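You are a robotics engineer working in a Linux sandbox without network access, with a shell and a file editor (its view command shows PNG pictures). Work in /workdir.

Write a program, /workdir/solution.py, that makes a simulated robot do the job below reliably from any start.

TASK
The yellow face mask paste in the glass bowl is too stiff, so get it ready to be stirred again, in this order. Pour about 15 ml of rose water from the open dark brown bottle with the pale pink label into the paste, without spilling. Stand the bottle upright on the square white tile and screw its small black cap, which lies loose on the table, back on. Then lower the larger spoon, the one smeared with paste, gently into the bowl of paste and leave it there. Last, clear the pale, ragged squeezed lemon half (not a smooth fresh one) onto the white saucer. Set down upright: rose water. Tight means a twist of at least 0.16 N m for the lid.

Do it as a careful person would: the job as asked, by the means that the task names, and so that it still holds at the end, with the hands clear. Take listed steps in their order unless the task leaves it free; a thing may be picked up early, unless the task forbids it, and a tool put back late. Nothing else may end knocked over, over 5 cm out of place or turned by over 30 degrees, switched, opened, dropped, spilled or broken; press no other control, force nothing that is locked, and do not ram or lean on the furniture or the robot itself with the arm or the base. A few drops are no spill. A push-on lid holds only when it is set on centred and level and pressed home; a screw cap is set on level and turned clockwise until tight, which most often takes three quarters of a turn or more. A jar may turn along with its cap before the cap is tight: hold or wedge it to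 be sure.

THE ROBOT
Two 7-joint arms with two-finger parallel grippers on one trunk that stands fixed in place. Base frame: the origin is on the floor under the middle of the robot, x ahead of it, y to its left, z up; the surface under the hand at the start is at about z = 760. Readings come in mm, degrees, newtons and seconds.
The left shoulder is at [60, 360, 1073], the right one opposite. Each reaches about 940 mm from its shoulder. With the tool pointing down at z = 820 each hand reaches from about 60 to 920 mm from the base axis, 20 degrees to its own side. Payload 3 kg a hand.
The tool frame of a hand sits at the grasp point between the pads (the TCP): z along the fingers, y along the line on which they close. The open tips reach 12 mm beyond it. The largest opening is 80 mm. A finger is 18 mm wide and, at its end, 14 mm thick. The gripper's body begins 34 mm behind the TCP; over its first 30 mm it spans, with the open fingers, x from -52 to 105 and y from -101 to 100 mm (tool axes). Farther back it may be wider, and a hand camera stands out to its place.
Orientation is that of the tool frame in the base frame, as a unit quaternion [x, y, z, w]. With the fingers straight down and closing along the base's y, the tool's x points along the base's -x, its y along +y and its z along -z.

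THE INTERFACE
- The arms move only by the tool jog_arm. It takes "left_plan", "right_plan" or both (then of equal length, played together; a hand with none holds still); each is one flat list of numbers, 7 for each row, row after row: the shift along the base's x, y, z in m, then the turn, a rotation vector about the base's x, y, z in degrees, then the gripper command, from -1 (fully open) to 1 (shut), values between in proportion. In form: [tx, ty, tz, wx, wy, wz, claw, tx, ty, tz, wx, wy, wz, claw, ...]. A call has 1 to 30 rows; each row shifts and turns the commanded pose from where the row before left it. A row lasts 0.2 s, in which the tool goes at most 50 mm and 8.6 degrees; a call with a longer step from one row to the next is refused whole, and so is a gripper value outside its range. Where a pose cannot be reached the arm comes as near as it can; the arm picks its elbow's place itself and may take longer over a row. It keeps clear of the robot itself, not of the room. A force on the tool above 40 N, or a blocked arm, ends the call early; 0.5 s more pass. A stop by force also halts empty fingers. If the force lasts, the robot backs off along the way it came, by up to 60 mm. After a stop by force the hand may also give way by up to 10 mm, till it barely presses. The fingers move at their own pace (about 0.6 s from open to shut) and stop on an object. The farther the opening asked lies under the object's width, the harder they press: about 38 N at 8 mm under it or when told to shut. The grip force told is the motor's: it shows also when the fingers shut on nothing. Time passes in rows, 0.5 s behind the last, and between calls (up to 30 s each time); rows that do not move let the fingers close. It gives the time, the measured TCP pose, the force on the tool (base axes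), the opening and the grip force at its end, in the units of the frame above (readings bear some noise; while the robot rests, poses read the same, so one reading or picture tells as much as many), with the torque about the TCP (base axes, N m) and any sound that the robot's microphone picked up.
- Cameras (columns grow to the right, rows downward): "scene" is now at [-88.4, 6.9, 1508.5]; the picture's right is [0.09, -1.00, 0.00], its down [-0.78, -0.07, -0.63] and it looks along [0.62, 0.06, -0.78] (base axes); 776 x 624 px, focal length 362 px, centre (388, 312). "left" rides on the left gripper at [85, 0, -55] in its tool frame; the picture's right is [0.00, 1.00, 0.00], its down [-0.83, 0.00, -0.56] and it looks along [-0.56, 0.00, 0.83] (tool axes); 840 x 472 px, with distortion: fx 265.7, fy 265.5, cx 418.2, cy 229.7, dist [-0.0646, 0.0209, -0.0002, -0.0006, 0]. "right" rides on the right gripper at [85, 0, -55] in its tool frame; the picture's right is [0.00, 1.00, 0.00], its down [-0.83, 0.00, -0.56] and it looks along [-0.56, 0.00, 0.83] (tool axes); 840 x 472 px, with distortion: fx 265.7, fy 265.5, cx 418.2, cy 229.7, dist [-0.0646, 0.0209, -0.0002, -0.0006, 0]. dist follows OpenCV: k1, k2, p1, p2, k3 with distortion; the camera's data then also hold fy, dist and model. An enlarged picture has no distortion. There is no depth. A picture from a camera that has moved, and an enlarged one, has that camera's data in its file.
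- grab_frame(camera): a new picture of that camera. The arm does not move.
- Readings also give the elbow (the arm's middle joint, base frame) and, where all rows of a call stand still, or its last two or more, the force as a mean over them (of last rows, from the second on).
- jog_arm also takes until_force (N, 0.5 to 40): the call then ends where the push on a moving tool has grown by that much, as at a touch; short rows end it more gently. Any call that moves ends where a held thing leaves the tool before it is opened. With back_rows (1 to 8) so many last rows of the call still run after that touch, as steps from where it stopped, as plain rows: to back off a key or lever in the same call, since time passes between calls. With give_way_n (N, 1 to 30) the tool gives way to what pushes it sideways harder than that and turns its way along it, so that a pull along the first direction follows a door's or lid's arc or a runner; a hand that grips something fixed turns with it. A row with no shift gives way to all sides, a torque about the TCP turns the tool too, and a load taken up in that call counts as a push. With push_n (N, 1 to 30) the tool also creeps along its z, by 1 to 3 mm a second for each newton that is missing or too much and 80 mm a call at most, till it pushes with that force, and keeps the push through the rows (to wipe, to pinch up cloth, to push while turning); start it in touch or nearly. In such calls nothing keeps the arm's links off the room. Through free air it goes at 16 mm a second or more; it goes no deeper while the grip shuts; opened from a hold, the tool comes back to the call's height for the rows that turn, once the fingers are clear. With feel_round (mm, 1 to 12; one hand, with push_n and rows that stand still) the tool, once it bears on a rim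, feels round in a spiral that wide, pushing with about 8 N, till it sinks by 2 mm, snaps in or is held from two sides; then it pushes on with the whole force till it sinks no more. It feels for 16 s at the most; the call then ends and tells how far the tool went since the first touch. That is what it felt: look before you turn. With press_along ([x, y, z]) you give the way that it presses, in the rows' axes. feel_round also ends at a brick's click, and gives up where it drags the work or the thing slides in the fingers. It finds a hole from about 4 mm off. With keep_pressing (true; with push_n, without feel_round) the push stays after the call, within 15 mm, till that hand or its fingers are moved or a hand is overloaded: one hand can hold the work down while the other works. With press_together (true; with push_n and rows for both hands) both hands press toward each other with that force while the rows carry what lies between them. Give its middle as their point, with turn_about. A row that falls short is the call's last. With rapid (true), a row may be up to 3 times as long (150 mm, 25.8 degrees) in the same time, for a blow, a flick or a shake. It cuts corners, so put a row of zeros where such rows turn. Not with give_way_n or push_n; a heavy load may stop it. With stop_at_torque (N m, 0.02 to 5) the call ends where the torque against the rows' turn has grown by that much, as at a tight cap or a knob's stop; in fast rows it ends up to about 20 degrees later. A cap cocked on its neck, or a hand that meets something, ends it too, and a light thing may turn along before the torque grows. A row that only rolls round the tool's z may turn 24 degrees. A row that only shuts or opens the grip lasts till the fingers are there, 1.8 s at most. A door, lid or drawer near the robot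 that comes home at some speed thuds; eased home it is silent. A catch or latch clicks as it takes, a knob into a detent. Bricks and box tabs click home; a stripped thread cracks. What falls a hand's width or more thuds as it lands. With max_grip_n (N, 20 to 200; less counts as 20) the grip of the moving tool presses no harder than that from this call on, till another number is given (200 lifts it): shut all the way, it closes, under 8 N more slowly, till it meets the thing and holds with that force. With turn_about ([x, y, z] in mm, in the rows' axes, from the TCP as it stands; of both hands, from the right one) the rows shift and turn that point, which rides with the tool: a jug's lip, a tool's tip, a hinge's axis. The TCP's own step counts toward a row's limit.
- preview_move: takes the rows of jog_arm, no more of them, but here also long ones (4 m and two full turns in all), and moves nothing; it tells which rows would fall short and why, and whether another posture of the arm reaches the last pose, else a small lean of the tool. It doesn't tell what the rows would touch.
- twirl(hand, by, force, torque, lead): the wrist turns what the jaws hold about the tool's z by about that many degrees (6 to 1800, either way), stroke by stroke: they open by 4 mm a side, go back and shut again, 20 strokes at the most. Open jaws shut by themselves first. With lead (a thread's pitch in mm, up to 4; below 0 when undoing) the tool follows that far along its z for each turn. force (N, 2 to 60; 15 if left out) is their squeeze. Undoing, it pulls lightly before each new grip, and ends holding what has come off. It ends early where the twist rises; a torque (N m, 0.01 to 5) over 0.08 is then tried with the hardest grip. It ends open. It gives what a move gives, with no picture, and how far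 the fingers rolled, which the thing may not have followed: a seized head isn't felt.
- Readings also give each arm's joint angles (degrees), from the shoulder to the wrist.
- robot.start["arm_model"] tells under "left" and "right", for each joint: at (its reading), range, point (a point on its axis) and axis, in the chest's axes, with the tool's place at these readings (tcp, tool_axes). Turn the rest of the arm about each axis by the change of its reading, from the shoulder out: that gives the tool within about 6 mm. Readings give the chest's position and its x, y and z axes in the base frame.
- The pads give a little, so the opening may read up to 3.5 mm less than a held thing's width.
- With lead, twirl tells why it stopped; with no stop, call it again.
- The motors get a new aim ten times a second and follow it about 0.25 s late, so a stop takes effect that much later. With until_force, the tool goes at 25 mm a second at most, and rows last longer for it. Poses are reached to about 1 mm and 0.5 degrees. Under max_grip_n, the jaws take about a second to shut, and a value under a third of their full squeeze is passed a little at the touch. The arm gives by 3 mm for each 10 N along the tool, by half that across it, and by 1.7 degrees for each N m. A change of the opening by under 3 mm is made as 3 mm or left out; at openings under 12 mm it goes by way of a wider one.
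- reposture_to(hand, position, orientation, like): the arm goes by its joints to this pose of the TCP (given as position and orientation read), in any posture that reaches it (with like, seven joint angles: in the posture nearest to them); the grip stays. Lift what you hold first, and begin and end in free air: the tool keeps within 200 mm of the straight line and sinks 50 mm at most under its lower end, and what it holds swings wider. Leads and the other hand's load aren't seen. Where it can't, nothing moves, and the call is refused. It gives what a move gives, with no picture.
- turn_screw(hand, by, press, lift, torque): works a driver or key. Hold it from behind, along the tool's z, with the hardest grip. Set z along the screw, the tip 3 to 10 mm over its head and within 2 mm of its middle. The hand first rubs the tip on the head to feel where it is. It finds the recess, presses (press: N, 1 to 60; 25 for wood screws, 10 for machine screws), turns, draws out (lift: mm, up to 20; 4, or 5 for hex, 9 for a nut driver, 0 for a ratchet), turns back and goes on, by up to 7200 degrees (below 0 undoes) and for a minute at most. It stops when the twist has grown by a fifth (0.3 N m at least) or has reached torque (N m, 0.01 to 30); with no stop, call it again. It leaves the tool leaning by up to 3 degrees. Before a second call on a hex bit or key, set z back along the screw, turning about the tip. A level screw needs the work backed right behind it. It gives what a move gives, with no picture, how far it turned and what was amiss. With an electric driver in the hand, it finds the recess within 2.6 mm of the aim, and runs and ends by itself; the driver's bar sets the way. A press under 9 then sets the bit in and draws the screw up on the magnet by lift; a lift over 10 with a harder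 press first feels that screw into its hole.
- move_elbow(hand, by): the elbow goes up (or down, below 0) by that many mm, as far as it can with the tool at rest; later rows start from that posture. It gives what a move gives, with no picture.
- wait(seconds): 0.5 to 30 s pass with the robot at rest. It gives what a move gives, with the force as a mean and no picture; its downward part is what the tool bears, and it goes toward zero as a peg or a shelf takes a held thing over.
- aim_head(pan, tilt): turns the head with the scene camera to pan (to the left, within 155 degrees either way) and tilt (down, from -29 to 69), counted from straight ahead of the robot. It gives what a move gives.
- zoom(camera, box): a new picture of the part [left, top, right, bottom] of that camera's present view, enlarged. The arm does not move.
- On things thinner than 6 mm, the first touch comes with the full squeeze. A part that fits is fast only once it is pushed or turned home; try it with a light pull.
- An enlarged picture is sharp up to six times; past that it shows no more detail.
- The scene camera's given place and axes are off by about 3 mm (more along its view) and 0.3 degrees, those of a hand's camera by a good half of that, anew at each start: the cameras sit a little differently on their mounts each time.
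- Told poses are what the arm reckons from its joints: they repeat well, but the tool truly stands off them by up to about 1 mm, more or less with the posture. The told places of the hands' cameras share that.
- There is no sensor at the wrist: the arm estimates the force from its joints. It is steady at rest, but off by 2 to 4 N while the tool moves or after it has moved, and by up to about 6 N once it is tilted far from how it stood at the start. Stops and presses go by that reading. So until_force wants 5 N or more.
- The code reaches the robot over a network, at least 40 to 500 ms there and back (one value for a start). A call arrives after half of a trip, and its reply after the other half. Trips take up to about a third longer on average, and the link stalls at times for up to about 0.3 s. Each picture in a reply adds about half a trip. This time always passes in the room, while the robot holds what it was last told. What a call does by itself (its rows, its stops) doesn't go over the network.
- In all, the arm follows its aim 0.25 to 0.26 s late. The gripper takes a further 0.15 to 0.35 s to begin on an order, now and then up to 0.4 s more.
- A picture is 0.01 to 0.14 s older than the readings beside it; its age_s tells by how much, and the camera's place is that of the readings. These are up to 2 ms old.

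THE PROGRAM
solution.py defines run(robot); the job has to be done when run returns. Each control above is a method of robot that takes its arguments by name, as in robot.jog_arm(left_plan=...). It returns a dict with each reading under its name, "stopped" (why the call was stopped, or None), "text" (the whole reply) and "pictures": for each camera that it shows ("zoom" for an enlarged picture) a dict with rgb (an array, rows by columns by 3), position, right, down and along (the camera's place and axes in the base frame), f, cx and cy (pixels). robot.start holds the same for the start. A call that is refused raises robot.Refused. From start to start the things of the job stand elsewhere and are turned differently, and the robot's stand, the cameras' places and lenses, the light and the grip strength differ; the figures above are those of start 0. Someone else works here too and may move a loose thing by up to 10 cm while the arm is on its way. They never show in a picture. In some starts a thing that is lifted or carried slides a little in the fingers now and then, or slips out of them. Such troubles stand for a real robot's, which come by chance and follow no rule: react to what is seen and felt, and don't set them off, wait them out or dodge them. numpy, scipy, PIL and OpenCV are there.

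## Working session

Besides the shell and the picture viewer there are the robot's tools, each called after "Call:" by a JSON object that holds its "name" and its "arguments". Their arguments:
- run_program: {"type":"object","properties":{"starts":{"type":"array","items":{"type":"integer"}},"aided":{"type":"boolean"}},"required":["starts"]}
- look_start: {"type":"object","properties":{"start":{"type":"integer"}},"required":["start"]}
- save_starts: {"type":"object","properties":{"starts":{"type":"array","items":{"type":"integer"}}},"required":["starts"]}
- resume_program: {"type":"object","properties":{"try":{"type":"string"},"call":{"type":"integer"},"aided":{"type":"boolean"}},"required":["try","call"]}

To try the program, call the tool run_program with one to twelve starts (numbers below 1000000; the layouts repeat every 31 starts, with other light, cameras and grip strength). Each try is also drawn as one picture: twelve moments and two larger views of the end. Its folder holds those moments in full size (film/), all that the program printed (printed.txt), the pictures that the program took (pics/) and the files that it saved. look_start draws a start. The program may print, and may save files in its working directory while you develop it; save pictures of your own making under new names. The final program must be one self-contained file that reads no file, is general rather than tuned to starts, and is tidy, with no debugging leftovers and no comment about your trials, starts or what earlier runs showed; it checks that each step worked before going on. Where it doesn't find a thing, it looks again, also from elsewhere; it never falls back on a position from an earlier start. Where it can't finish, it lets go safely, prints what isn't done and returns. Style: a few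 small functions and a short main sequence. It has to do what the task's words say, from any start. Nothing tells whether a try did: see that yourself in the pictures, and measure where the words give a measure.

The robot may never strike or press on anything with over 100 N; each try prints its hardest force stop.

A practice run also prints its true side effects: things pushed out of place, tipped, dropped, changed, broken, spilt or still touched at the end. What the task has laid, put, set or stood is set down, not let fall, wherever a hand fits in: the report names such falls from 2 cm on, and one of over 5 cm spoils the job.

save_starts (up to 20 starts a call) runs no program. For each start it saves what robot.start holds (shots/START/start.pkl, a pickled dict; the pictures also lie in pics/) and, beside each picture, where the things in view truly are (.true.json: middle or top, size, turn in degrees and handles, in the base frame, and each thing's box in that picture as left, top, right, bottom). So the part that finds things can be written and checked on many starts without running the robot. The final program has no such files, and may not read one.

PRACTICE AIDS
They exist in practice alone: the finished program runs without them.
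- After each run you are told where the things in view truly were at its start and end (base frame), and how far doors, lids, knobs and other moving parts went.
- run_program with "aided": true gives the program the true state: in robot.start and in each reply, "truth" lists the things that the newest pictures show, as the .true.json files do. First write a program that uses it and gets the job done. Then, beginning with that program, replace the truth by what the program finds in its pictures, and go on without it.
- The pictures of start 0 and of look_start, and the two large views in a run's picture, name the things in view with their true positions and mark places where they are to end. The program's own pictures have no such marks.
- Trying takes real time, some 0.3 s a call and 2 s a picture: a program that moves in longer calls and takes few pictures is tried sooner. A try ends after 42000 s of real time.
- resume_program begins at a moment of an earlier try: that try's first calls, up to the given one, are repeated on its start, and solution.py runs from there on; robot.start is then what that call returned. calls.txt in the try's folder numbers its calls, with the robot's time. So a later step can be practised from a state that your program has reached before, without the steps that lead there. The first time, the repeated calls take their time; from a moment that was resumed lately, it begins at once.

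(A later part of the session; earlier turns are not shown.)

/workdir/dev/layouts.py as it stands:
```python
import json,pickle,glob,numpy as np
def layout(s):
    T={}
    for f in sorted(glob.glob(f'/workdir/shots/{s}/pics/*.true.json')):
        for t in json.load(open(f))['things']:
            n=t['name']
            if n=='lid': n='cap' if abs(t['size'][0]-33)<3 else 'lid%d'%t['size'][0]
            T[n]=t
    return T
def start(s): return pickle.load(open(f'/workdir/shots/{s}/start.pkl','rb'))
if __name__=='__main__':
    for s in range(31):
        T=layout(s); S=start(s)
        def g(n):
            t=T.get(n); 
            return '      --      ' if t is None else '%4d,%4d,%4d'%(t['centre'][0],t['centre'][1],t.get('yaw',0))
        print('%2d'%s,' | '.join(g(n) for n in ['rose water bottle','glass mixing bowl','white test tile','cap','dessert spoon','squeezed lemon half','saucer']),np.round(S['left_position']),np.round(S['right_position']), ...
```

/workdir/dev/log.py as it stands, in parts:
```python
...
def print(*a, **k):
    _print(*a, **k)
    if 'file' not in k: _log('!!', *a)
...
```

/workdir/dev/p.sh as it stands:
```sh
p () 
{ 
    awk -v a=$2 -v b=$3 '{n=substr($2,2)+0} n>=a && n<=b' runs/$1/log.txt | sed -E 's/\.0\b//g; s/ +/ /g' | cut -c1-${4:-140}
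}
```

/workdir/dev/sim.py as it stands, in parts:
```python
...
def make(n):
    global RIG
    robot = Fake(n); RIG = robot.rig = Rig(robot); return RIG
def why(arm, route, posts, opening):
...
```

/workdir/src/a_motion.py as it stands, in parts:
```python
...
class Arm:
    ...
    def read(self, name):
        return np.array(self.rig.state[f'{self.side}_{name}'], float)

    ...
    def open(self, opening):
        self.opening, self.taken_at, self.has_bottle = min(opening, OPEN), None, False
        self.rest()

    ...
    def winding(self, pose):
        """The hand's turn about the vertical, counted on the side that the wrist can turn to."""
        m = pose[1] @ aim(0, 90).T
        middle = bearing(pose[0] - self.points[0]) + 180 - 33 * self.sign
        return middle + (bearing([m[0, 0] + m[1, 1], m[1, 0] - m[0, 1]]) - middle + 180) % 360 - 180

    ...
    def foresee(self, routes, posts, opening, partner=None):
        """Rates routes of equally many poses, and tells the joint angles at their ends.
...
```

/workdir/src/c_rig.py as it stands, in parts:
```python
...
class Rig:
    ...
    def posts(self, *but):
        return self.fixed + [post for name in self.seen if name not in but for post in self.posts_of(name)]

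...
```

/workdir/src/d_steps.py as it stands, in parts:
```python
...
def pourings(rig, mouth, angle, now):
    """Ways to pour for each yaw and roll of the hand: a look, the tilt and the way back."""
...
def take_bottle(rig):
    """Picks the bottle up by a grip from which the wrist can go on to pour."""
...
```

View /workdir/m1.png

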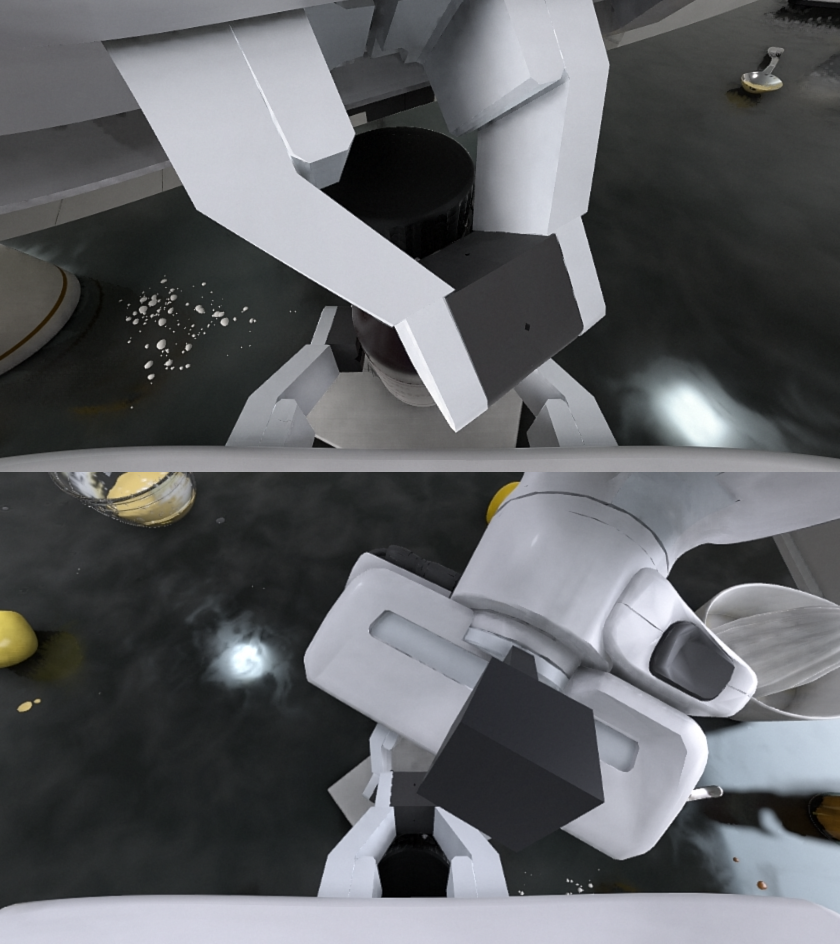

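```bash
cd /workdir && . dev/p.sh; grep -n "STEP\|!!\|stopped" runs/026_start66/log.txt | cut -c1-200 | head -12; p 026_start66 96 112 170; sed -n 98,110p runs/026_start66/calls.txt | tr '\n' ';'; echo; grep -h "in hand\|stopped\|!!" runs/026_start{85,90}/log.txt | sed -E 's/\.0\b//g; s/ +/ /g' | cut -c1-150
```

```text
3:   0.0 #0 ==== STEP pour the rose water
45: 106.2 #65 ==== STEP stand the bottle on the tile
49: 118.8 #73 stopped jog_arm stopped in row 7 (right hand): the force on the tool changed by as much as was asked; the commanded pose now lies on the row's line, as far along as t
54: 124.5 #81 ==== STEP screw the cap on
74: 168.2 #107 stopped jog_arm stopped in row 25 (left hand): the held thing left the tool; the commanded pose is now the measured one
78: 168.2 #107 !! Trying to screw the cap on: the left arm has stopped in row 25 (left hand): the held thing left the tool; the commanded pose is now the measured one
81: 194.8 #118 ==== STEP screw the cap on
117: 213.7 #147 !! Trying to screw the cap on: the cap is no longer to be seen where it was
119: 225.8 #153 ==== STEP screw the cap on
152: 244.1 #180 !! Trying to screw the cap on: the cap is no longer to be seen where it was
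154: 254.2 #186 ==== STEP screw the cap on
190: 273.2 #215 !! Trying to screw the cap on: the cap is no longer to be seen where it was
 152.8 #99 see cap left reach 25 [540.6 10.1] 0.70 err [0.6 0.1] 
 155 #102 see cap left reach 25 [540.7 10. ] 0.61 err [ 0.7 -0. ] 
 159.7 #104 in hand left cap [-5.7 -0.2 3.6] tilt 0 pitch 40.1 w 31.7
 159.7 #104 shut left 31.7 25.2
 168.2 #107 stopped jog_arm stopped in row 25 (left hand): the held thing left the tool; the commanded pose is now the measured one
 168.2 #107 jog_arm heard: thud
 168.2 #107 MOVED dessert spoon [511, 309, 767] -> [508, 313, 767] yaw -128 tilt 1 z [759, 775]
 168.2 #107 MOVED cap [540, 11, 953] -> [435, 116, 787] yaw 127 tilt 134 z [766, 808]
 168.2 #107 !! Trying to screw the cap on: the left arm has stopped in row 25 (left hand): the held thing left the tool; the commanded pose is now the measured one
 174.9 #108 MOVED cap [435, 116, 787] -> [406, 81, 776] yaw -142 tilt 90 z [757, 796]
98 152.9 s grab_frame;99 153.1 s zoom;100 155.0 s jog_arm;101 155.1 s grab_frame;102 155.4 s zoom;103 157.5 s jog_arm;104 159.7 s jog_arm;105 161.4 s jog_arm;106 162.8 s jog_arm;107 168.2 s jog_arm;108 174.9 s jog_arm;109 176.5 s jog_arm;110 177.3 s jog_arm;
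 50 #30 in hand right rose water bottle [2.7 0.3 0.1] tilt 0 pitch 21.7 w 42.1
 86.5 #45 in hand right rose water bottle [ 2.9 -0.2 5.6] tilt 2 pitch 21.9 w 41.3
 101.3 #53 in hand right rose water bottle [2. 0. 8.7] tilt 41 pitch 67 w 41.3
 282.1 #123 in hand right rose water bottle [ 0.2 0.1 10.4] tilt 43 pitch 66.8 w 41.2
 310.2 #135 !! Trying to pour the rose water: too little rose water has run out
 322.2 #139 stopped jog_arm stopped in row 9 (right hand): the force on the tool changed by as much as was asked; the commanded pose now lies on the r
 323.6 #140 stopped jog_arm stopped in row 3 (right hand): the force on the tool changed by as much as was asked; the commanded pose now lies on the r
 378.4 #170 in hand right rose water bottle [ 1.6 0.1 -0.8] tilt 0 pitch 22 w 42.2
 402.8 #185 stopped jog_arm stopped in row 6 (right hand): the force on the tool changed by as much as was asked; the commanded pose now lies on the r
 454 #216 in hand left cap [-5.3 0.4 4.2] tilt 0 pitch 40.4 w 31.8
 455.9 #217 in hand left cap [-7.5 0.8 5.2] tilt 1 pitch 40.4 w 31.7
 486.2 #232 in hand right rose water bottle [2. 0.2 0.2] tilt 0 pitch 22.1 w 42.4
 498.4 #237 in hand left cap [-8.6 0.7 7. ] tilt 1 pitch 40.2 w 31.7
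 512 #246 in hand right cap [ 46.2 0.6 -18.6] tilt 0 pitch 22.1 w 42.4
 515.8 #248 in hand left cap [-4.2 -0.1 3.6] tilt 0 pitch 39.7 w 31.8
 519.9 #250 in hand right cap [ 45.3 0.5 -18.3] tilt 0 pitch 22.1 w 42.4
 524.1 #252 in hand left cap [-4.3 0.7 4.1] tilt 0 pitch 40.1 w 32.2
 528.1 #254 in hand right cap [ 45. -0.1 -18.9] tilt 0 pitch 22.2 w 42.4
 532.4 #256 in hand left cap [-4.5 0.9 1.8] tilt 0 pitch 40.5 w 32.2
 536.5 #258 in hand right cap [ 44.2 -0.3 -17.9] tilt 0 pitch 22.1 w 42.4
 540.9 #260 in hand left cap [-4. 0.6 3.3] tilt 0 pitch 39.9 w 32.2
 544.8 #262 in hand right cap [ 44.2 -0.3 -17.9] tilt 0 pitch 22.1 w 42.4
 549.3 #264 in hand left cap [-4.5 0.7 3. ] tilt 0 pitch 39.9 w 31.9
 554.4 #266 in hand right cap [ 43.3 -0.2 -17.7] tilt 0 pitch 22.2 w 42.4
 558.9 #268 in hand left cap [-3.6 0.6 3.3] tilt 0 pitch 40.1 w 32.2
 563 #270 in hand right cap [ 43.3 -0.2 -17.7] tilt 0 pitch 22.2 w 42.4
 567.8 #272 in hand left cap [-4.1 0.4 4.2] tilt 0 pitch 39.8 w 31.9
 571.9 #274 in hand right cap [ 43.3 -0.1 -17.7] tilt 0 pitch 22.1 w 42.4
 576.2 #276 in hand left cap [-4.2 0.4 3.1] tilt 0 pitch 39.8 w 32
 579.3 #278 in hand right cap [ 43.3 0.5 -17.4] tilt 0 pitch 22.1 w 42.4
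 640.1 #306 in hand right dessert spoon [21.3 0.1 27.1] tilt 3 pitch 52 w 9.1
 648.6 #310 in hand right dessert spoon [15.8 -0.5 27.2] tilt 30 pitch 77.7 w 8.4
 701.7 #342 in hand left squeezed lemon half [-3.3 1.8 1. ] tilt None pitch 48.2 w 45.2
 714.4 #349 stopped jog_arm stopped in row 9 (left hand): the force on the tool changed by as much as was asked; the commanded pose now lies on the ro
 738.1 #362 !! Done.
 42.6 #30 in hand right rose water bottle [ 1.4 0.6 -0.7] tilt 0 pitch 21.8 w 41.6
 44.1 #31 stopped jog_arm stopped in row 5 (right hand): the held thing left the tool; the commanded pose is now the measured one
 44.1 #31 in hand right rose water bottle [-53.1 0.6 23.1] tilt 1 pitch 21.9 w 25.9
 44.1 #31 !! Trying to pour the rose water: the right arm has stopped in row 5 (right hand): the held thing left the tool; the commanded pose is now t
 46.2 #33 stopped jog_arm stopped in row 3 (right hand): the held thing left the tool; the commanded pose is now the measured one
 46.2 #33 !! While clearing the hands: the right arm has stopped in row 3 (right hand): the held thing left the tool; the commanded pose is now the me
 58 #37 !! Trying to pour the rose water: the top of the bottle is not where it should be
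 92.2 #63 in hand right rose water bottle [1.8 0.4 0.3] tilt 0 pitch 22.1 w 42.2
 140.2 #89 in hand right rose water bottle [2.7 0.7 2.2] tilt 75 pitch 96.7 w 41.3
 173.3 #106 stopped jog_arm stopped in row 7 (right hand): the force on the tool changed by as much as was asked; the commanded pose now lies on the r
 218.3 #137 in hand left cap [-6. -0.2 4.5] tilt 0 pitch 39.8 w 31.7
 228.1 #140 in hand left cap [-9.1 -0.1 6.9] tilt 51 pitch 90 w 31.7
 247.5 #153 in hand right rose water bottle [ 2. -0.9 -0.2] tilt 0 pitch 22.2 w 42.2
 276 #167 stopped jog_arm stopped in row 12 (left hand): it sank and bears again, or is held from two sides; the commanded pose is now the measured on
 279.6 #171 in hand right cap [ 46.6 0.1 -17.6] tilt 1 pitch 22.4 w 42.2
 282.5 #173 in hand left cap [-4.9 0.3 1.9] tilt 1 pitch 39.9 w 32.3
 286.2 #175 in hand right cap [ 45.5 -0.6 -18. ] tilt 1 pitch 22.3 w 42.2
 289.7 #177 in hand left cap [-5.2 0.3 2.5] tilt 1 pitch 39.4 w 32
 293.5 #179 in hand right cap [ 45.5 -0.6 -18.1] tilt 0 pitch 22.5 w 42.2
 297 #181 in hand left cap [-3.4 0.2 3. ] tilt 0 pitch 39.9 w 32
 300.7 #183 in hand right cap [ 44.4 0.1 -18.3] tilt 0 pitch 22.4 w 42.2
 304.2 #185 in hand left cap [-4.6 -0. 3.4] tilt 0 pitch 40.1 w 32
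 307.7 #187 in hand right cap [ 44.4 -0. -18.3] tilt 0 pitch 22.3 w 42.2
 311.2 #189 in hand left cap [-5. 0.3 2.3] tilt 0 pitch 40.3 w 32
 314.9 #191 in hand right cap [ 43.7 -0.6 -17.3] tilt 0 pitch 22.4 w 42.2
 318.4 #193 in hand left cap [-5. 0.2 2.1] tilt 0 pitch 39.7 w 32.3
 322.1 #195 in hand right cap [ 43.7 -0.5 -17.2] tilt 0 pitch 22.5 w 42.2
 325.5 #197 in hand left cap [-4.5 0.2 2. ] tilt 0 pitch 40.2 w 32.3
 329.1 #199 in hand right cap [ 43.6 -0.6 -17.4] tilt 0 pitch 22.3 w 42.2
 332.5 #201 in hand left cap [-5. 0.1 1.8] tilt 0 pitch 39.8 w 32.3
 335.2 #203 in hand right cap [ 43.7 -0.6 -17.3] tilt 0 pitch 22.3 w 42.2
 385.5 #230 in hand right dessert spoon [-52.5 -12.9 -18.7] tilt 30 pitch 60.3 w 0
 385.5 #230 !! Trying to lay the spoon in the bowl: the right hand closed to 0 mm and has missed
 429.1 #254 in hand right dessert spoon [24.8 -0.1 24.4] tilt 4 pitch 59.9 w 9
 431 #255 stopped jog_arm stopped in row 5 (right hand): the held thing left the tool; the commanded pose is now the measured one
 431 #255 in hand right dessert spoon [-26.7 0.8 63.2] tilt 4 pitch 59.9 w 3.8
 431 #255 !! Trying to lay the spoon in the bowl: the right arm has stopped in row 5 (right hand): the held thing left the tool; the commanded pose is
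 473.2 #279 in hand right dessert spoon [24.8 0.6 24.3] tilt 3 pitch 60 w 9.3
 482.2 #283 in hand right dessert spoon [21.5 -0.1 24.2] tilt 32 pitch 90.1 w 9
 534.8 #318 in hand left squeezed lemon half [-2.6 1.8 1.6] tilt None pitch 48.2 w 45.8
 546.3 #325 stopped jog_arm stopped in row 9 (left hand): the force on the tool changed by as much as was asked; the commanded pose now lies on the ro
 567.6 #338 !! Done.
```

```bash
cd /workdir && for s in 026_start66 026_start88 026_start70 026_start72 026_start75 026_start86 025_start31; do echo $s; grep -h "in hand" runs/$s/log.txt | grep -v "right cap" | awk '!/left cap/ || c++<3' | sed -E 's/\.0\b//g; s/ +/ /g; s/in hand //; s/rose water //; s/squeezed //; s/dessert //' | cut -c1-100; done; python - <<'E'
import glob,numpy as np
for d in sorted(glob.glob('runs/02[2-6]_*')):
    try: L=open(d+'/log.txt').read().split('\n')
    except: continue
    dep=[float(l.split()[-1]) for l in L if 'DEPTH' in l]; dep=np.reshape(dep[:len(dep)//3*3],(-1,3)).mean(1)
    ang=np.array([float(l.split('ANGLE')[1].split()[0]) for l in L if 'ANGLE' in l])
    if len(ang) and len(dep)>len(ang): print(d[5:],dep.round(1),ang,(ang-53.5-dep[1:len(ang)+1]/2.3).round(1))
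E
```

```text
026_start66
 41.4 #30 right bottle [ 1.5 -0.3 -1. ] tilt 0 pitch 21.9 w 42.6
 159.7 #104 left cap [-5.7 -0.2 3.6] tilt 0 pitch 40.1 w 31.7
026_start88
 40.2 #29 right bottle [ 1.6 -0.3 -1.1] tilt 0 pitch 22.3 w 42.7
 167.1 #102 left cap [-5.6 -0.3 4.1] tilt 0 pitch 40.3 w 31.7
 195.1 #118 right bottle [ 2.9 -0. 0.8] tilt 0 pitch 22 w 42.6
 221 #134 right bottle [7.6 0. 6.1] tilt 8 pitch 22.2 w 41.8
 221 #134 left cap [-24.4 -0.6 -16.1] tilt 8 pitch 39.7 w 0
 225 #136 right bottle [ 8.5 -0.5 8.2] tilt 25 pitch 22 w 41.3
026_start70
 47.6 #32 right bottle [2.5 0.2 0.6] tilt 0 pitch 21.8 w 42.3
 180.1 #107 left cap [-5.1 1. 4.3] tilt 0 pitch 39.8 w 31.9
 208.4 #122 right bottle [ 1.5 -0.1 -1.2] tilt 0 pitch 22 w 41.7
 236.7 #138 left cap [-2.7 0.1 3.2] tilt 0 pitch 39.9 w 31.6
 244.4 #142 left cap [-3.1 0.1 3.9] tilt 0 pitch 39.9 w 32.2
 360.8 #205 left spoon [20.8 -0.5 27.2] tilt 0 pitch 52.1 w 9.2
 414.1 #241 left lemon half [ 1.5 -1.5 2.1] tilt None pitch 80 w 44.5
026_start72
 52.8 #29 right bottle [ 2.1 -0.4 -0.1] tilt 0 pitch 21.9 w 42.5
 79.4 #42 right bottle [1.9 0. 2. ] tilt 81 pitch 103.2 w 41.3
 203.9 #102 left cap [-5.2 -1. 4.9] tilt 0 pitch 40.1 w 31.7
 207.7 #104 left cap [-7.8 -1. 7. ] tilt 3 pitch 40.3 w 31.7
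 216.8 #106 left cap [-9. 0.5 8.5] tilt 47 pitch 89.8 w 31.7
 251.3 #126 right bottle [ 2.6 -0.6 -0.2] tilt 0 pitch 22 w 42.5
 384.6 #185 right bottle [ 1.9 0.1 -2.1] tilt 0 pitch 22.1 w 42
 390.2 #188 right bottle [2.5 0.5 0.6] tilt 1 pitch 21.9 w 42.2
 452.7 #216 right spoon [-60.7 -9.5 -15.7] tilt 103 pitch 79.9 w 5
 504.8 #240 right spoon [31.1 0.6 13.6] tilt 4 pitch 80 w 9.1
 575.8 #277 left lemon half [0.6 0.9 1.9] tilt None pitch 80.4 w 44.4
 591 #281 left lemon half [-1.4 1. 1.9] tilt None pitch 80 w 44.2
026_start75
 44.3 #30 right bottle [ 1.8 -0.2 -1.3] tilt 0 pitch 22.1 w 42.3
 169.5 #103 left cap [-6.7 -0.4 3. ] tilt 0 pitch 39.9 w 32
 224.2 #135 left cap [-3.5 0.1 3. ] tilt 0 pitch 40.1 w 32
 231.4 #139 left cap [-5.1 0.5 2.5] tilt 0 pitch 40.3 w 32.1
 366.6 #214 left spoon [-30.4 -0.3 13.2] tilt 5 pitch 99.8 w 9.2
 411.7 #247 left lemon half [2.8 1.9 3.2] tilt None pitch 65.1 w 47.3
026_start86
 52.7 #30 right bottle [ 1.6 -0.2 -0.3] tilt 0 pitch 21.8 w 42.3
 77.6 #43 right bottle [2.4 0.1 1.7] tilt 78 pitch 99.6 w 41.9
 163.7 #89 left cap [-3.9 -0. 6.2] tilt 0 pitch 40.2 w 31.7
 174.5 #92 left cap [-5.4 1.4 6.3] tilt 51 pitch 89.8 w 31.7
 207 #109 left cap [-4.8 -1. 6. ] tilt 51 pitch 90 w 31.7
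 219.5 #115 right bottle [ 1.6 -0.2 -0.1] tilt 0 pitch 22 w 42.6
 350.2 #178 right spoon [25.2 0.3 24. ] tilt 0 pitch 60.1 w 9.2
 360.4 #182 right spoon [23. -0.2 23.8] tilt 31 pitch 89.6 w 9.1
 363.7 #183 right spoon [19.7 0. 23.3] tilt 29 pitch 85.7 w 8.5
 416.4 #215 left lemon half [-0. -0.6 2.4] tilt None pitch 80.1 w 45.3
025_start31
 39.7 #30 right bottle [1.7 0.4 0.5] tilt 0 pitch 22.1 w 41.7
 159.6 #103 left cap [-5.6 -0.3 5.2] tilt 0 pitch 40.4 w 31.8
 187.7 #119 right bottle [ 3.6 -0.4 2.9] tilt 0 pitch 22.3 w 42.1
 295.2 #182 right bottle [ 2.1 -0.1 0.1] tilt 0 pitch 22.4 w 42.1
 320 #198 left cap [-3.8 -0.1 2.5] tilt 1 pitch 40.3 w 32.2
 327.4 #202 left cap [-4.5 -0.7 2.9] tilt 0 pitch 40 w 32.2
 429.1 #256 right spoon [-26.7 0.4 -3.4] tilt 0 pitch 65 w 8.9
 438.4 #259 right spoon [-26.1 0.1 3.8] tilt 17 pitch 89.9 w 8
 454.4 #265 right spoon [-24.7 0.4 1. ] tilt 31 pitch 38.8 w 8
 488.6 #292 left lemon half [ 0.3 -1.2 2.5] tilt None pitch 80 w 45.2
023_start31 [59.9 67.8 72.5] [83.5 85.5] [0.5 0.5]
023_start32 [57.5 66.3 71.6] [82.4 84.2] [ 0.1 -0.4]
023_start33 [46.5 58.5] [77.6] [-1.3]
025_start31 [60.1 68.7 73.2] [83.6 85.4] [0.2 0.1]
026_start66 [50.5 58.7 63.9] [79.4 81.3] [0.4 0. ]
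026_start70 [59.2 68.8 74. ] [83.2 84.7] [-0.2 -1. ]
026_start72 [54.7 65.2 67.1] [81.2 82.4] [-0.6 -0.3]
026_start75 [48.5 56.2 63.3] [78.5 80.6] [ 0.6 -0.4]
026_start85 [55.4 60.2 52.2 54.6 58.2 64.7 63.1 79.6 87.8] [81.5 83.4 86.5 89.5 91.8 93.3 94.9] [ 1.8  7.2  9.2 10.7 10.2 12.4  6.8]
026_start86 [46.4 58.3] [77.6] [-1.3]
026_start88 [48.9 55.6 60.8] [78.7 81.1] [1.  1.2]
026_start90 [55.9 66.8 70.3] [81.7 82.8] [-0.8 -1.3]
```

```bash
cd /workdir && . dev/p.sh; p 026_start88 37 62 150 | grep -v DEPTH; cat dev/sim.py; cat dev/all.sh; cat dev/s9.py
```

```text
 47.5 #37 choose 252 right rating 0.08 cost 0.59 yaw 40 pitch 22 1.1s
 56.8 #40 see bowl right reach 25 [850.8 36.9] 0.63 err [-1.2 0.9] 
 75.4 #44 tilt_bottle ANGLE 78.7 mouth [ 48.5 -0.2 -20.5]
 81.1 #47 mouth [830.8 19.7 952.8] 0.67 guess [831.8 19.9 952.9] true [832, 20, 902] yaw 71 tilt 0 z [850, 953]
 81.1 #51 choose 252 right rating -2.91 cost 0.27 yaw 40 pitch 22 1.2s
 87.8 #54 see bowl right reach 25 [855.4 38.7] 0.64 err [ 2.4 -0.3] 
 107 #58 MOVED glass mixing bowl [852, 39, 784] -> [854, 43, 784] yaw -81 tilt 0 z [760, 808]
 107 #58 tilt_bottle ANGLE 81.1 mouth [ 48.7 -0.3 -20.7]
 112.7 #61 mouth [835.1 23.3 953. ] 0.64 guess [836. 23.8 953.2] true [836, 24, 902] yaw 72 tilt 0 z [850, 953]
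"""Offline kinematic stand-in: runs the steps with true places, to check the planning on all layouts."""
import sys, time; sys.path.insert(0, '/workdir/dev')
from layouts import layout, start
for f in ('a_motion', 'b_vision', 'c_rig', 'd_steps'):
    exec(compile(open(f'/workdir/src/{f}.py').read(), f'/workdir/src/{f}.py', 'exec'))
np.set_printoptions(precision=1, suppress=True, linewidth=200)
mounting_error = lambda p: np.zeros(3)
def world(n, rng=None):
    T = layout(n); c = np.array(T['squeezed lemon half']['centre'][:2]) - (178, 115)
    W = {k: [at(T[v]['centre'], TABLE), T[v].get('yaw', 0)] for k, v in dict(bottle='rose water bottle', bowl='glass mixing bowl', tile='white test tile', spoon='dessert spoon', lemon='squeezed lemon half', saucer='saucer').items()}
    W['cap'] = [at(c, TABLE), 0]; W['spoon'][0] += 61 * heading(W['spoon'][1]); W['empty bowl'] = [at(c + (185, 465), TABLE), 0]
    clutter = [(c[0] + x, c[1] + y, r, 760 + h) for x, y, r, h in [(45, -445, 15, 14), (-85, -465, 56, 96), (35, -595, 32, 86), (-80, -585, 45, 105), (170, -560, 74, 85), (345, -365, 40, 45), (210, -570, 42, 57), (25, 475, 41, 55), (175, 590, 44, 95)]]
    return W, clutter
class Refused(Exception): pass
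class Fake:
    Refused = Refused
    def __init__(s, n):
        s.start = start(n); s.rig = None; s.t = 0; s.W, s.clutter = world(n); s.held = {}; s.depth = 50; s.log = []
    def jog_arm(s, **kw):
        out = {'stopped': None, 'text': ''}
        for side in ('left', 'right'):
            if side + '_plan' not in kw: continue
            a = getattr(s.rig, side); rows = np.reshape(kw[side + '_plan'], (-1, 7)); assert len(rows) <= 30
            p, R = a.pose; q = a.joints[None]; p0, R0 = a.forward(q)[:2]; dp = p - p0[0]; dR = R0[0].T @ R
            for r in rows:
                assert np.linalg.norm(r[:3]) <= 0.05 and np.linalg.norm(r[3:6]) <= 8.6
                p = p + 1000 * r[:3]; R = spin(r[3:6], 1) @ R
                q, miss = a.solve(q, (p - dp)[None], (R @ dR.T)[None]); s.t += 0.2
            if miss[0] > 1:
                p1, R1 = a.forward(q)[:2]; p, R = p1[0] + dp, R1[0] @ dR
            w = (1 - rows[-1, 6]) * 40
            if w < 1:
                if side not in s.held:
                    d = {k: apart(v[0] - (96 * heading(v[1]) if k == 'spoon' else 0), p) for k, v in s.W.items() if k in ('bottle', 'cap', 'spoon', 'lemon') and not (k == 'bottle' and side == 'left' and p[2] > 850) and not (k == 'cap' and side == 'right' and 0)}
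                    k = min(d, key=d.get); s.held[side] = k, (s.W[k][0] - p) @ R, heading(s.W[k][1]) @ R
                k, rel, h = s.held[side]; s.W[k] = [p + R @ rel, bearing(R @ h)]; w = dict(bottle=42, cap=32, spoon=9, lemon=41)[k]
            else: s.held.pop(side, None)
            out.update({side + '_position': p, side + '_orientation': Rotation.from_matrix(R).as_quat(), side + '_joint angles': np.degrees(q[0]), side + '_width': w})
        s.t += 0.8; out['t'] = s.t
        return out
    def preview_move(s, **kw): return {'text': ''}
    def wait(s, **kw): return {}
    def aim_head(s, **kw): return {}
    def reposture_to(s, hand, position, orientation, like):
        a = getattr(s.rig, hand); q = np.radians(like)[None]; R = Rotation.from_quat(orientation).as_matrix()
        for _ in range(10): q, miss = a.solve(q, np.array(position)[None], R[None])
        s.log.append('REPOSTURE ' + hand)
        return {hand + '_joint angles': np.degrees(q[0]), hand + '_position': position, hand + '_orientation': orientation, 'stopped': None, 'text': ''}
def _inspect(self, name, camera, place):
    p, yaw = self.robot.W[name]
    return Sight(at(p, self.floors[name]), yaw, 0.9) if apart(p, place) < 25 else Sight(place, 0, 0)
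Rig.inspect = _inspect
Rig.scan = lambda self, name, camera, centre, reach, picture=None: _inspect(self, name, camera, self.robot.W[name][0])
Rig.zoom = Rig.frame = Rig.photo = lambda self, *a, **k: {'rgb': 0}
search = lambda *a: Sight(0, 0, 1)
reframed = lambda *a: None
obstacles = lambda pictures, known: list(RIG.robot.clutter)
_choose = Rig.choose
def _ch(self, options, posts, opening, *a, **k):
    t = time.process_time(); who = sys._getframe(1).f_code.co_qualname.replace('.<locals>', '')
    try: o = _choose(self, options, posts, opening, *a, **k)
    except Trouble:
        self.robot.log.append(f'{who}:NONE'); raise
    r = o.arm.foresee([o.route], posts, opening)[0][0]
    self.robot.log.append('%s:%s%.2f' % (who, o.arm.side[0], r)); self.robot.cpu = max(getattr(self.robot, 'cpu', 0), time.process_time() - t); self.robot.last = o
    return o
Rig.choose = _ch
def make(n):
    global RIG
    robot = Fake(n); RIG = robot.rig = Rig(robot); return RIG
def why(arm, route, posts, opening):
    q = arm.joints[None]; p, r = arm.forward(q)[:2]
    others, their = arm.other.body(arm.other.joints[None], arm.other.width); worst = (9,)
    for i, pose in enumerate(arm.way(route[0]) + route[1:]):
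        shift = pose[0] - p; turn = Rotation.from_matrix(pose[1] @ r.mT).as_rotvec()
        count = int(max(np.linalg.norm(shift) / 50, np.linalg.norm(turn) / 0.25)) + 1
        for _ in range(count):
            p, r = p + shift / count, Rotation.from_rotvec(turn / count).as_matrix() @ r
            q, miss = arm.solve(q, p, r); c, rad = arm.body(q, opening)
            free = np.minimum(q - arm.limits[:, 0], arm.limits[:, 1] - q)[0]
            pad = rad + 20 * (rad > 40); gaps = np.linalg.norm(c[:, :, None] - others, axis=3) - pad - pad[:, None]
            terms = {'j%d' % (free.argmin() + 1): np.degrees(free.min()) / 20, 'stretch': np.degrees(q[0, 3] - 0.7) / 20, 'miss': 1.5 - miss[0] / 2, 'room': room(c, rad, posts)[0] / 20, 'other': gaps.min() / 10}
            k = min(terms, key=terms.get)
            if terms[k] < worst[0]: worst = (round(float(terms[k]), 2), k, i - 4, np.degrees(q[0]).round(), p[0].round())
        if worst[0] < -0.3: break
    return worst
def find_ring(rig, guess, radii):
    return np.array(guess, float) if len(radii) == 2 else np.array(guess, float) - 0 * UP
def liquid_depth(picture, mouth): return RIG.robot.depth
_tb = tilt_bottle
def tilt_bottle(rig, mouth, angle):
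    _tb(rig, mouth, angle); o = rig.robot.last; rig.robot.log.append('yaw%.0f/c%.1f' % (bearing(o.route[0][1][:, 2]), o.cost)); rig.robot.depth = (angle - 53.5) * 2.3
def stroke_(rig, start, angle, f=stroke):
    f(rig, start, angle); rig.robot.W['cap'][0] = rig.robot.W['bottle'][0] + 90 * UP; return 0.3
stroke = stroke_
#!/bin/bash
cd /workdir; export OMP_NUM_THREADS=1 OPENBLAS_NUM_THREADS=1
python dev/s5.py 0,1,2,3,4,5,6,7,8,9,10,11,12,13,14,15 $1 > /tmp/a.txt 2>&1 &
python dev/s5.py 16,17,18,19,20,21,22,23,24,25,26,27,28,29,30 $1 > /tmp/b.txt 2>&1; wait; cat /tmp/a.txt /tmp/b.txt
exec(open('/workdir/dev/sim.py').read())
for n in map(int, sys.argv[1].split(',')):
    rig = make(n); survey(rig); W = rig.robot.W; W['bottle'][0] = W['tile'][0].copy(); rig.floors['bottle'] = 767; rig.settle('tile'); survey(rig); del rig.seen['cap']
    mouth = at(W['tile'][0], 870); print(n, mouth, {k: (round(bearing(v[0] - mouth)), round(apart(v[0], mouth))) for k, v in W.items() if 5 < apart(v[0], mouth) < 260 and k != 'cap'})
    posts = rig.posts('bottle')
    r = rig.left.foresee([capping(mouth, y) for y in YAWS], posts, 44, alone=True)
    keep = rig.right.body; rig.right.body = lambda q, o: (keep(q, o)[0] + 9000, keep(q, o)[1])
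    print('  L', ' '.join('%d:%.1f%s' % (y, max(x, -1), '' if x > 0.5 else '%s@%d' % why(rig.left, capping(mouth, y), posts, 44)[1:3]) for y, x in zip(YAWS, r) if y > 150))
    rig.right.body = keep
    holds = [(at(mouth, 817), aim(y, 22)) for y in YAWS]; routes = [[shifted(backed(h, 80), 110 * UP), backed(h, 80), h] for h in holds]
    r = rig.right.foresee(routes, posts, 80)
    print('  R', ' '.join('%d:%.1f' % (y, x) for y, x in zip(YAWS, r) if x > 0))
```

```bash
cd /workdir && cat dev/s5.py; nproc; cat > dev/s10.py <<'E'
exec(open('/workdir/dev/sim.py').read())
for n in map(int, sys.argv[1].split(',')):
    rig = make(n); take_bottle(rig); print(n, rig.robot.W['bowl'][0], rig.robot.W['bottle'][0], rig.robot.log, rig.right.winding(rig.right.pose))
    o = pourings(rig, MOUTH, 83, 0); r = rig.right.foresee([x.route for x in o], rig.posts(), 42)[0]
    keys = list(product(YAWS, range(-60, 61, 20)))
    for i in np.argsort(-r)[:7]: print('  ', *keys[i], r[i].round(2), why(rig.right, o[i].route, rig.posts(), 42))
E
python dev/s10.py 23,26
```

```text
exec(open('/workdir/dev/sim.py').read())
seed = int(sys.argv[2]) if len(sys.argv) > 2 else 0
for n in map(int, sys.argv[1].split(',')) if len(sys.argv) > 1 and sys.argv[1] != 'all' else range(31):
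    rig = make(n); rig.robot.depth = 62; W = rig.robot.W; moved = ''
    if seed:
        rng = np.random.default_rng(seed * 100 + n)
        for name in rng.choice(['bottle', 'bowl', 'tile', 'spoon', 'lemon', 'saucer', 'cap'], 3, replace=False):
            for _ in range(50):
                p = W[name][0] + rng.uniform(40, 100) * heading(rng.uniform(0, 360))
                mine = [p - b * heading(W[name][1]) for b in (range(0, 150, 20) if name == 'spoon' else [0])]
                rest = [(q - b * heading(y), THINGS[k].radius) for k, (q, y) in W.items() if k != name for b in (range(0, 150, 20) if k == 'spoon' else [0])] + [(c, c[2]) for c in rig.robot.clutter]
                if all(apart(m, q) > r + THINGS[name].radius + 35 for m in mine for q, r in rest) and 300 < p[0] < 900 and np.hypot(*p[:2]) < max(920, np.hypot(*W[name][0][:2])): W[name][0] = p; moved += ' %s%s' % (name, p[:2].round()); break
    for f in STEPS.values():
        try: f(rig)
        except Trouble as t: rig.robot.log.append('!!' + str(t)); clear_hands(rig)
    short = [l.replace('lay_spoon.', 'S').replace('clear_lemon.', 'L').replace('plan_', '').replace('grip_bottle.plan', 'gb').replace('tilt_bottle.plan', 'tilt').replace('stand_bottle.plan', 'stand').replace('take_cap.plan', 'cap').replace('<lambda>', 'lay') for l in rig.robot.log if not l.endswith('1.00') and not l.endswith('0.99')]
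    print(n, *short, moved, flush=True)
2
23 [ 890. -108.  760.] [ 782. -244.  820.] ['grip_bottle.plan:r-0.18'] 70.0
   70 -40 0.1 (0.1, 'room', 3, array([14., 68., -2., 57., 26., 20., 81.]), array([ 914., -173.,  835.]))
   60 -40 0.03 (0.02, 'j7', 0, array([ 14.,  52.,  -6.,  60.,  26.,  55., 119.]), array([ 860., -160.,  960.]))
   70 -20 -0.2 (-0.2, 'stretch', 5, array([ 25.,  77., -25.,  36.,   4.,  56., 115.]), array([ 890., -180.,  838.]))
   60 -60 -0.21 (-0.21, 'room', 6, array([ 5., 74., 20., 56., 31., -0., 59.]), array([ 925., -168.,  835.]))
   70 -60 -0.21 (-0.21, 'room', 6, array([ 4., 77., 21., 47., 38., 12., 46.]), array([ 934., -161.,  835.]))
   80 -60 -7.08 (-7.48, 'miss', -2, array([  8.,  71.,   1.,  26.,  22.,  77., 105.]), array([ 880., -167.,  960.]))
   80 -20 -7.08 (-7.48, 'miss', -2, array([  8.,  71.,   1.,  26.,  22.,  77., 105.]), array([ 880., -167.,  960.]))
26 [852.  36. 760.] [ 638. -123.  820.] ['grip_bottle.plan:r-0.18'] 270.0
   350 40 0.1 (0.1, 'room', 3, array([  18.,   70.,   20.,   59.,  -31.,   18., -103.]), array([808.,  89., 835.]))
   380 40 0.1 (0.1, 'room', 3, array([   2.,   70.,   40.,   69.,  -19.,   24., -153.]), array([787.,  60., 835.]))
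   400 -40 0.1 (0.1, 'room', 3, array([  18.,   63.,    8.,   65.,  -53.,   27., -179.]), array([840., -32., 835.]))
   360 40 0.1 (0.1, 'room', 3, array([  12.,   69.,   27.,   64.,  -28.,   17., -120.]), array([799.,  80., 835.]))
   370 40 0.1 (0.1, 'room', 3, array([   6.,   69.,   34.,   67.,  -24.,   19., -137.]), array([792.,  71., 835.]))
   340 40 0.09 (0.09, 'stretch', -2, array([  27.,   63.,   13.,   42.,  -33.,   65., -116.]), array([796.,  57., 960.]))
   390 -40 -0.08 (-0.08, 'stretch', 5, array([  28.,   75.,    5.,   39.,  -51.,   65., -188.]), array([827., -32., 838.]))
```

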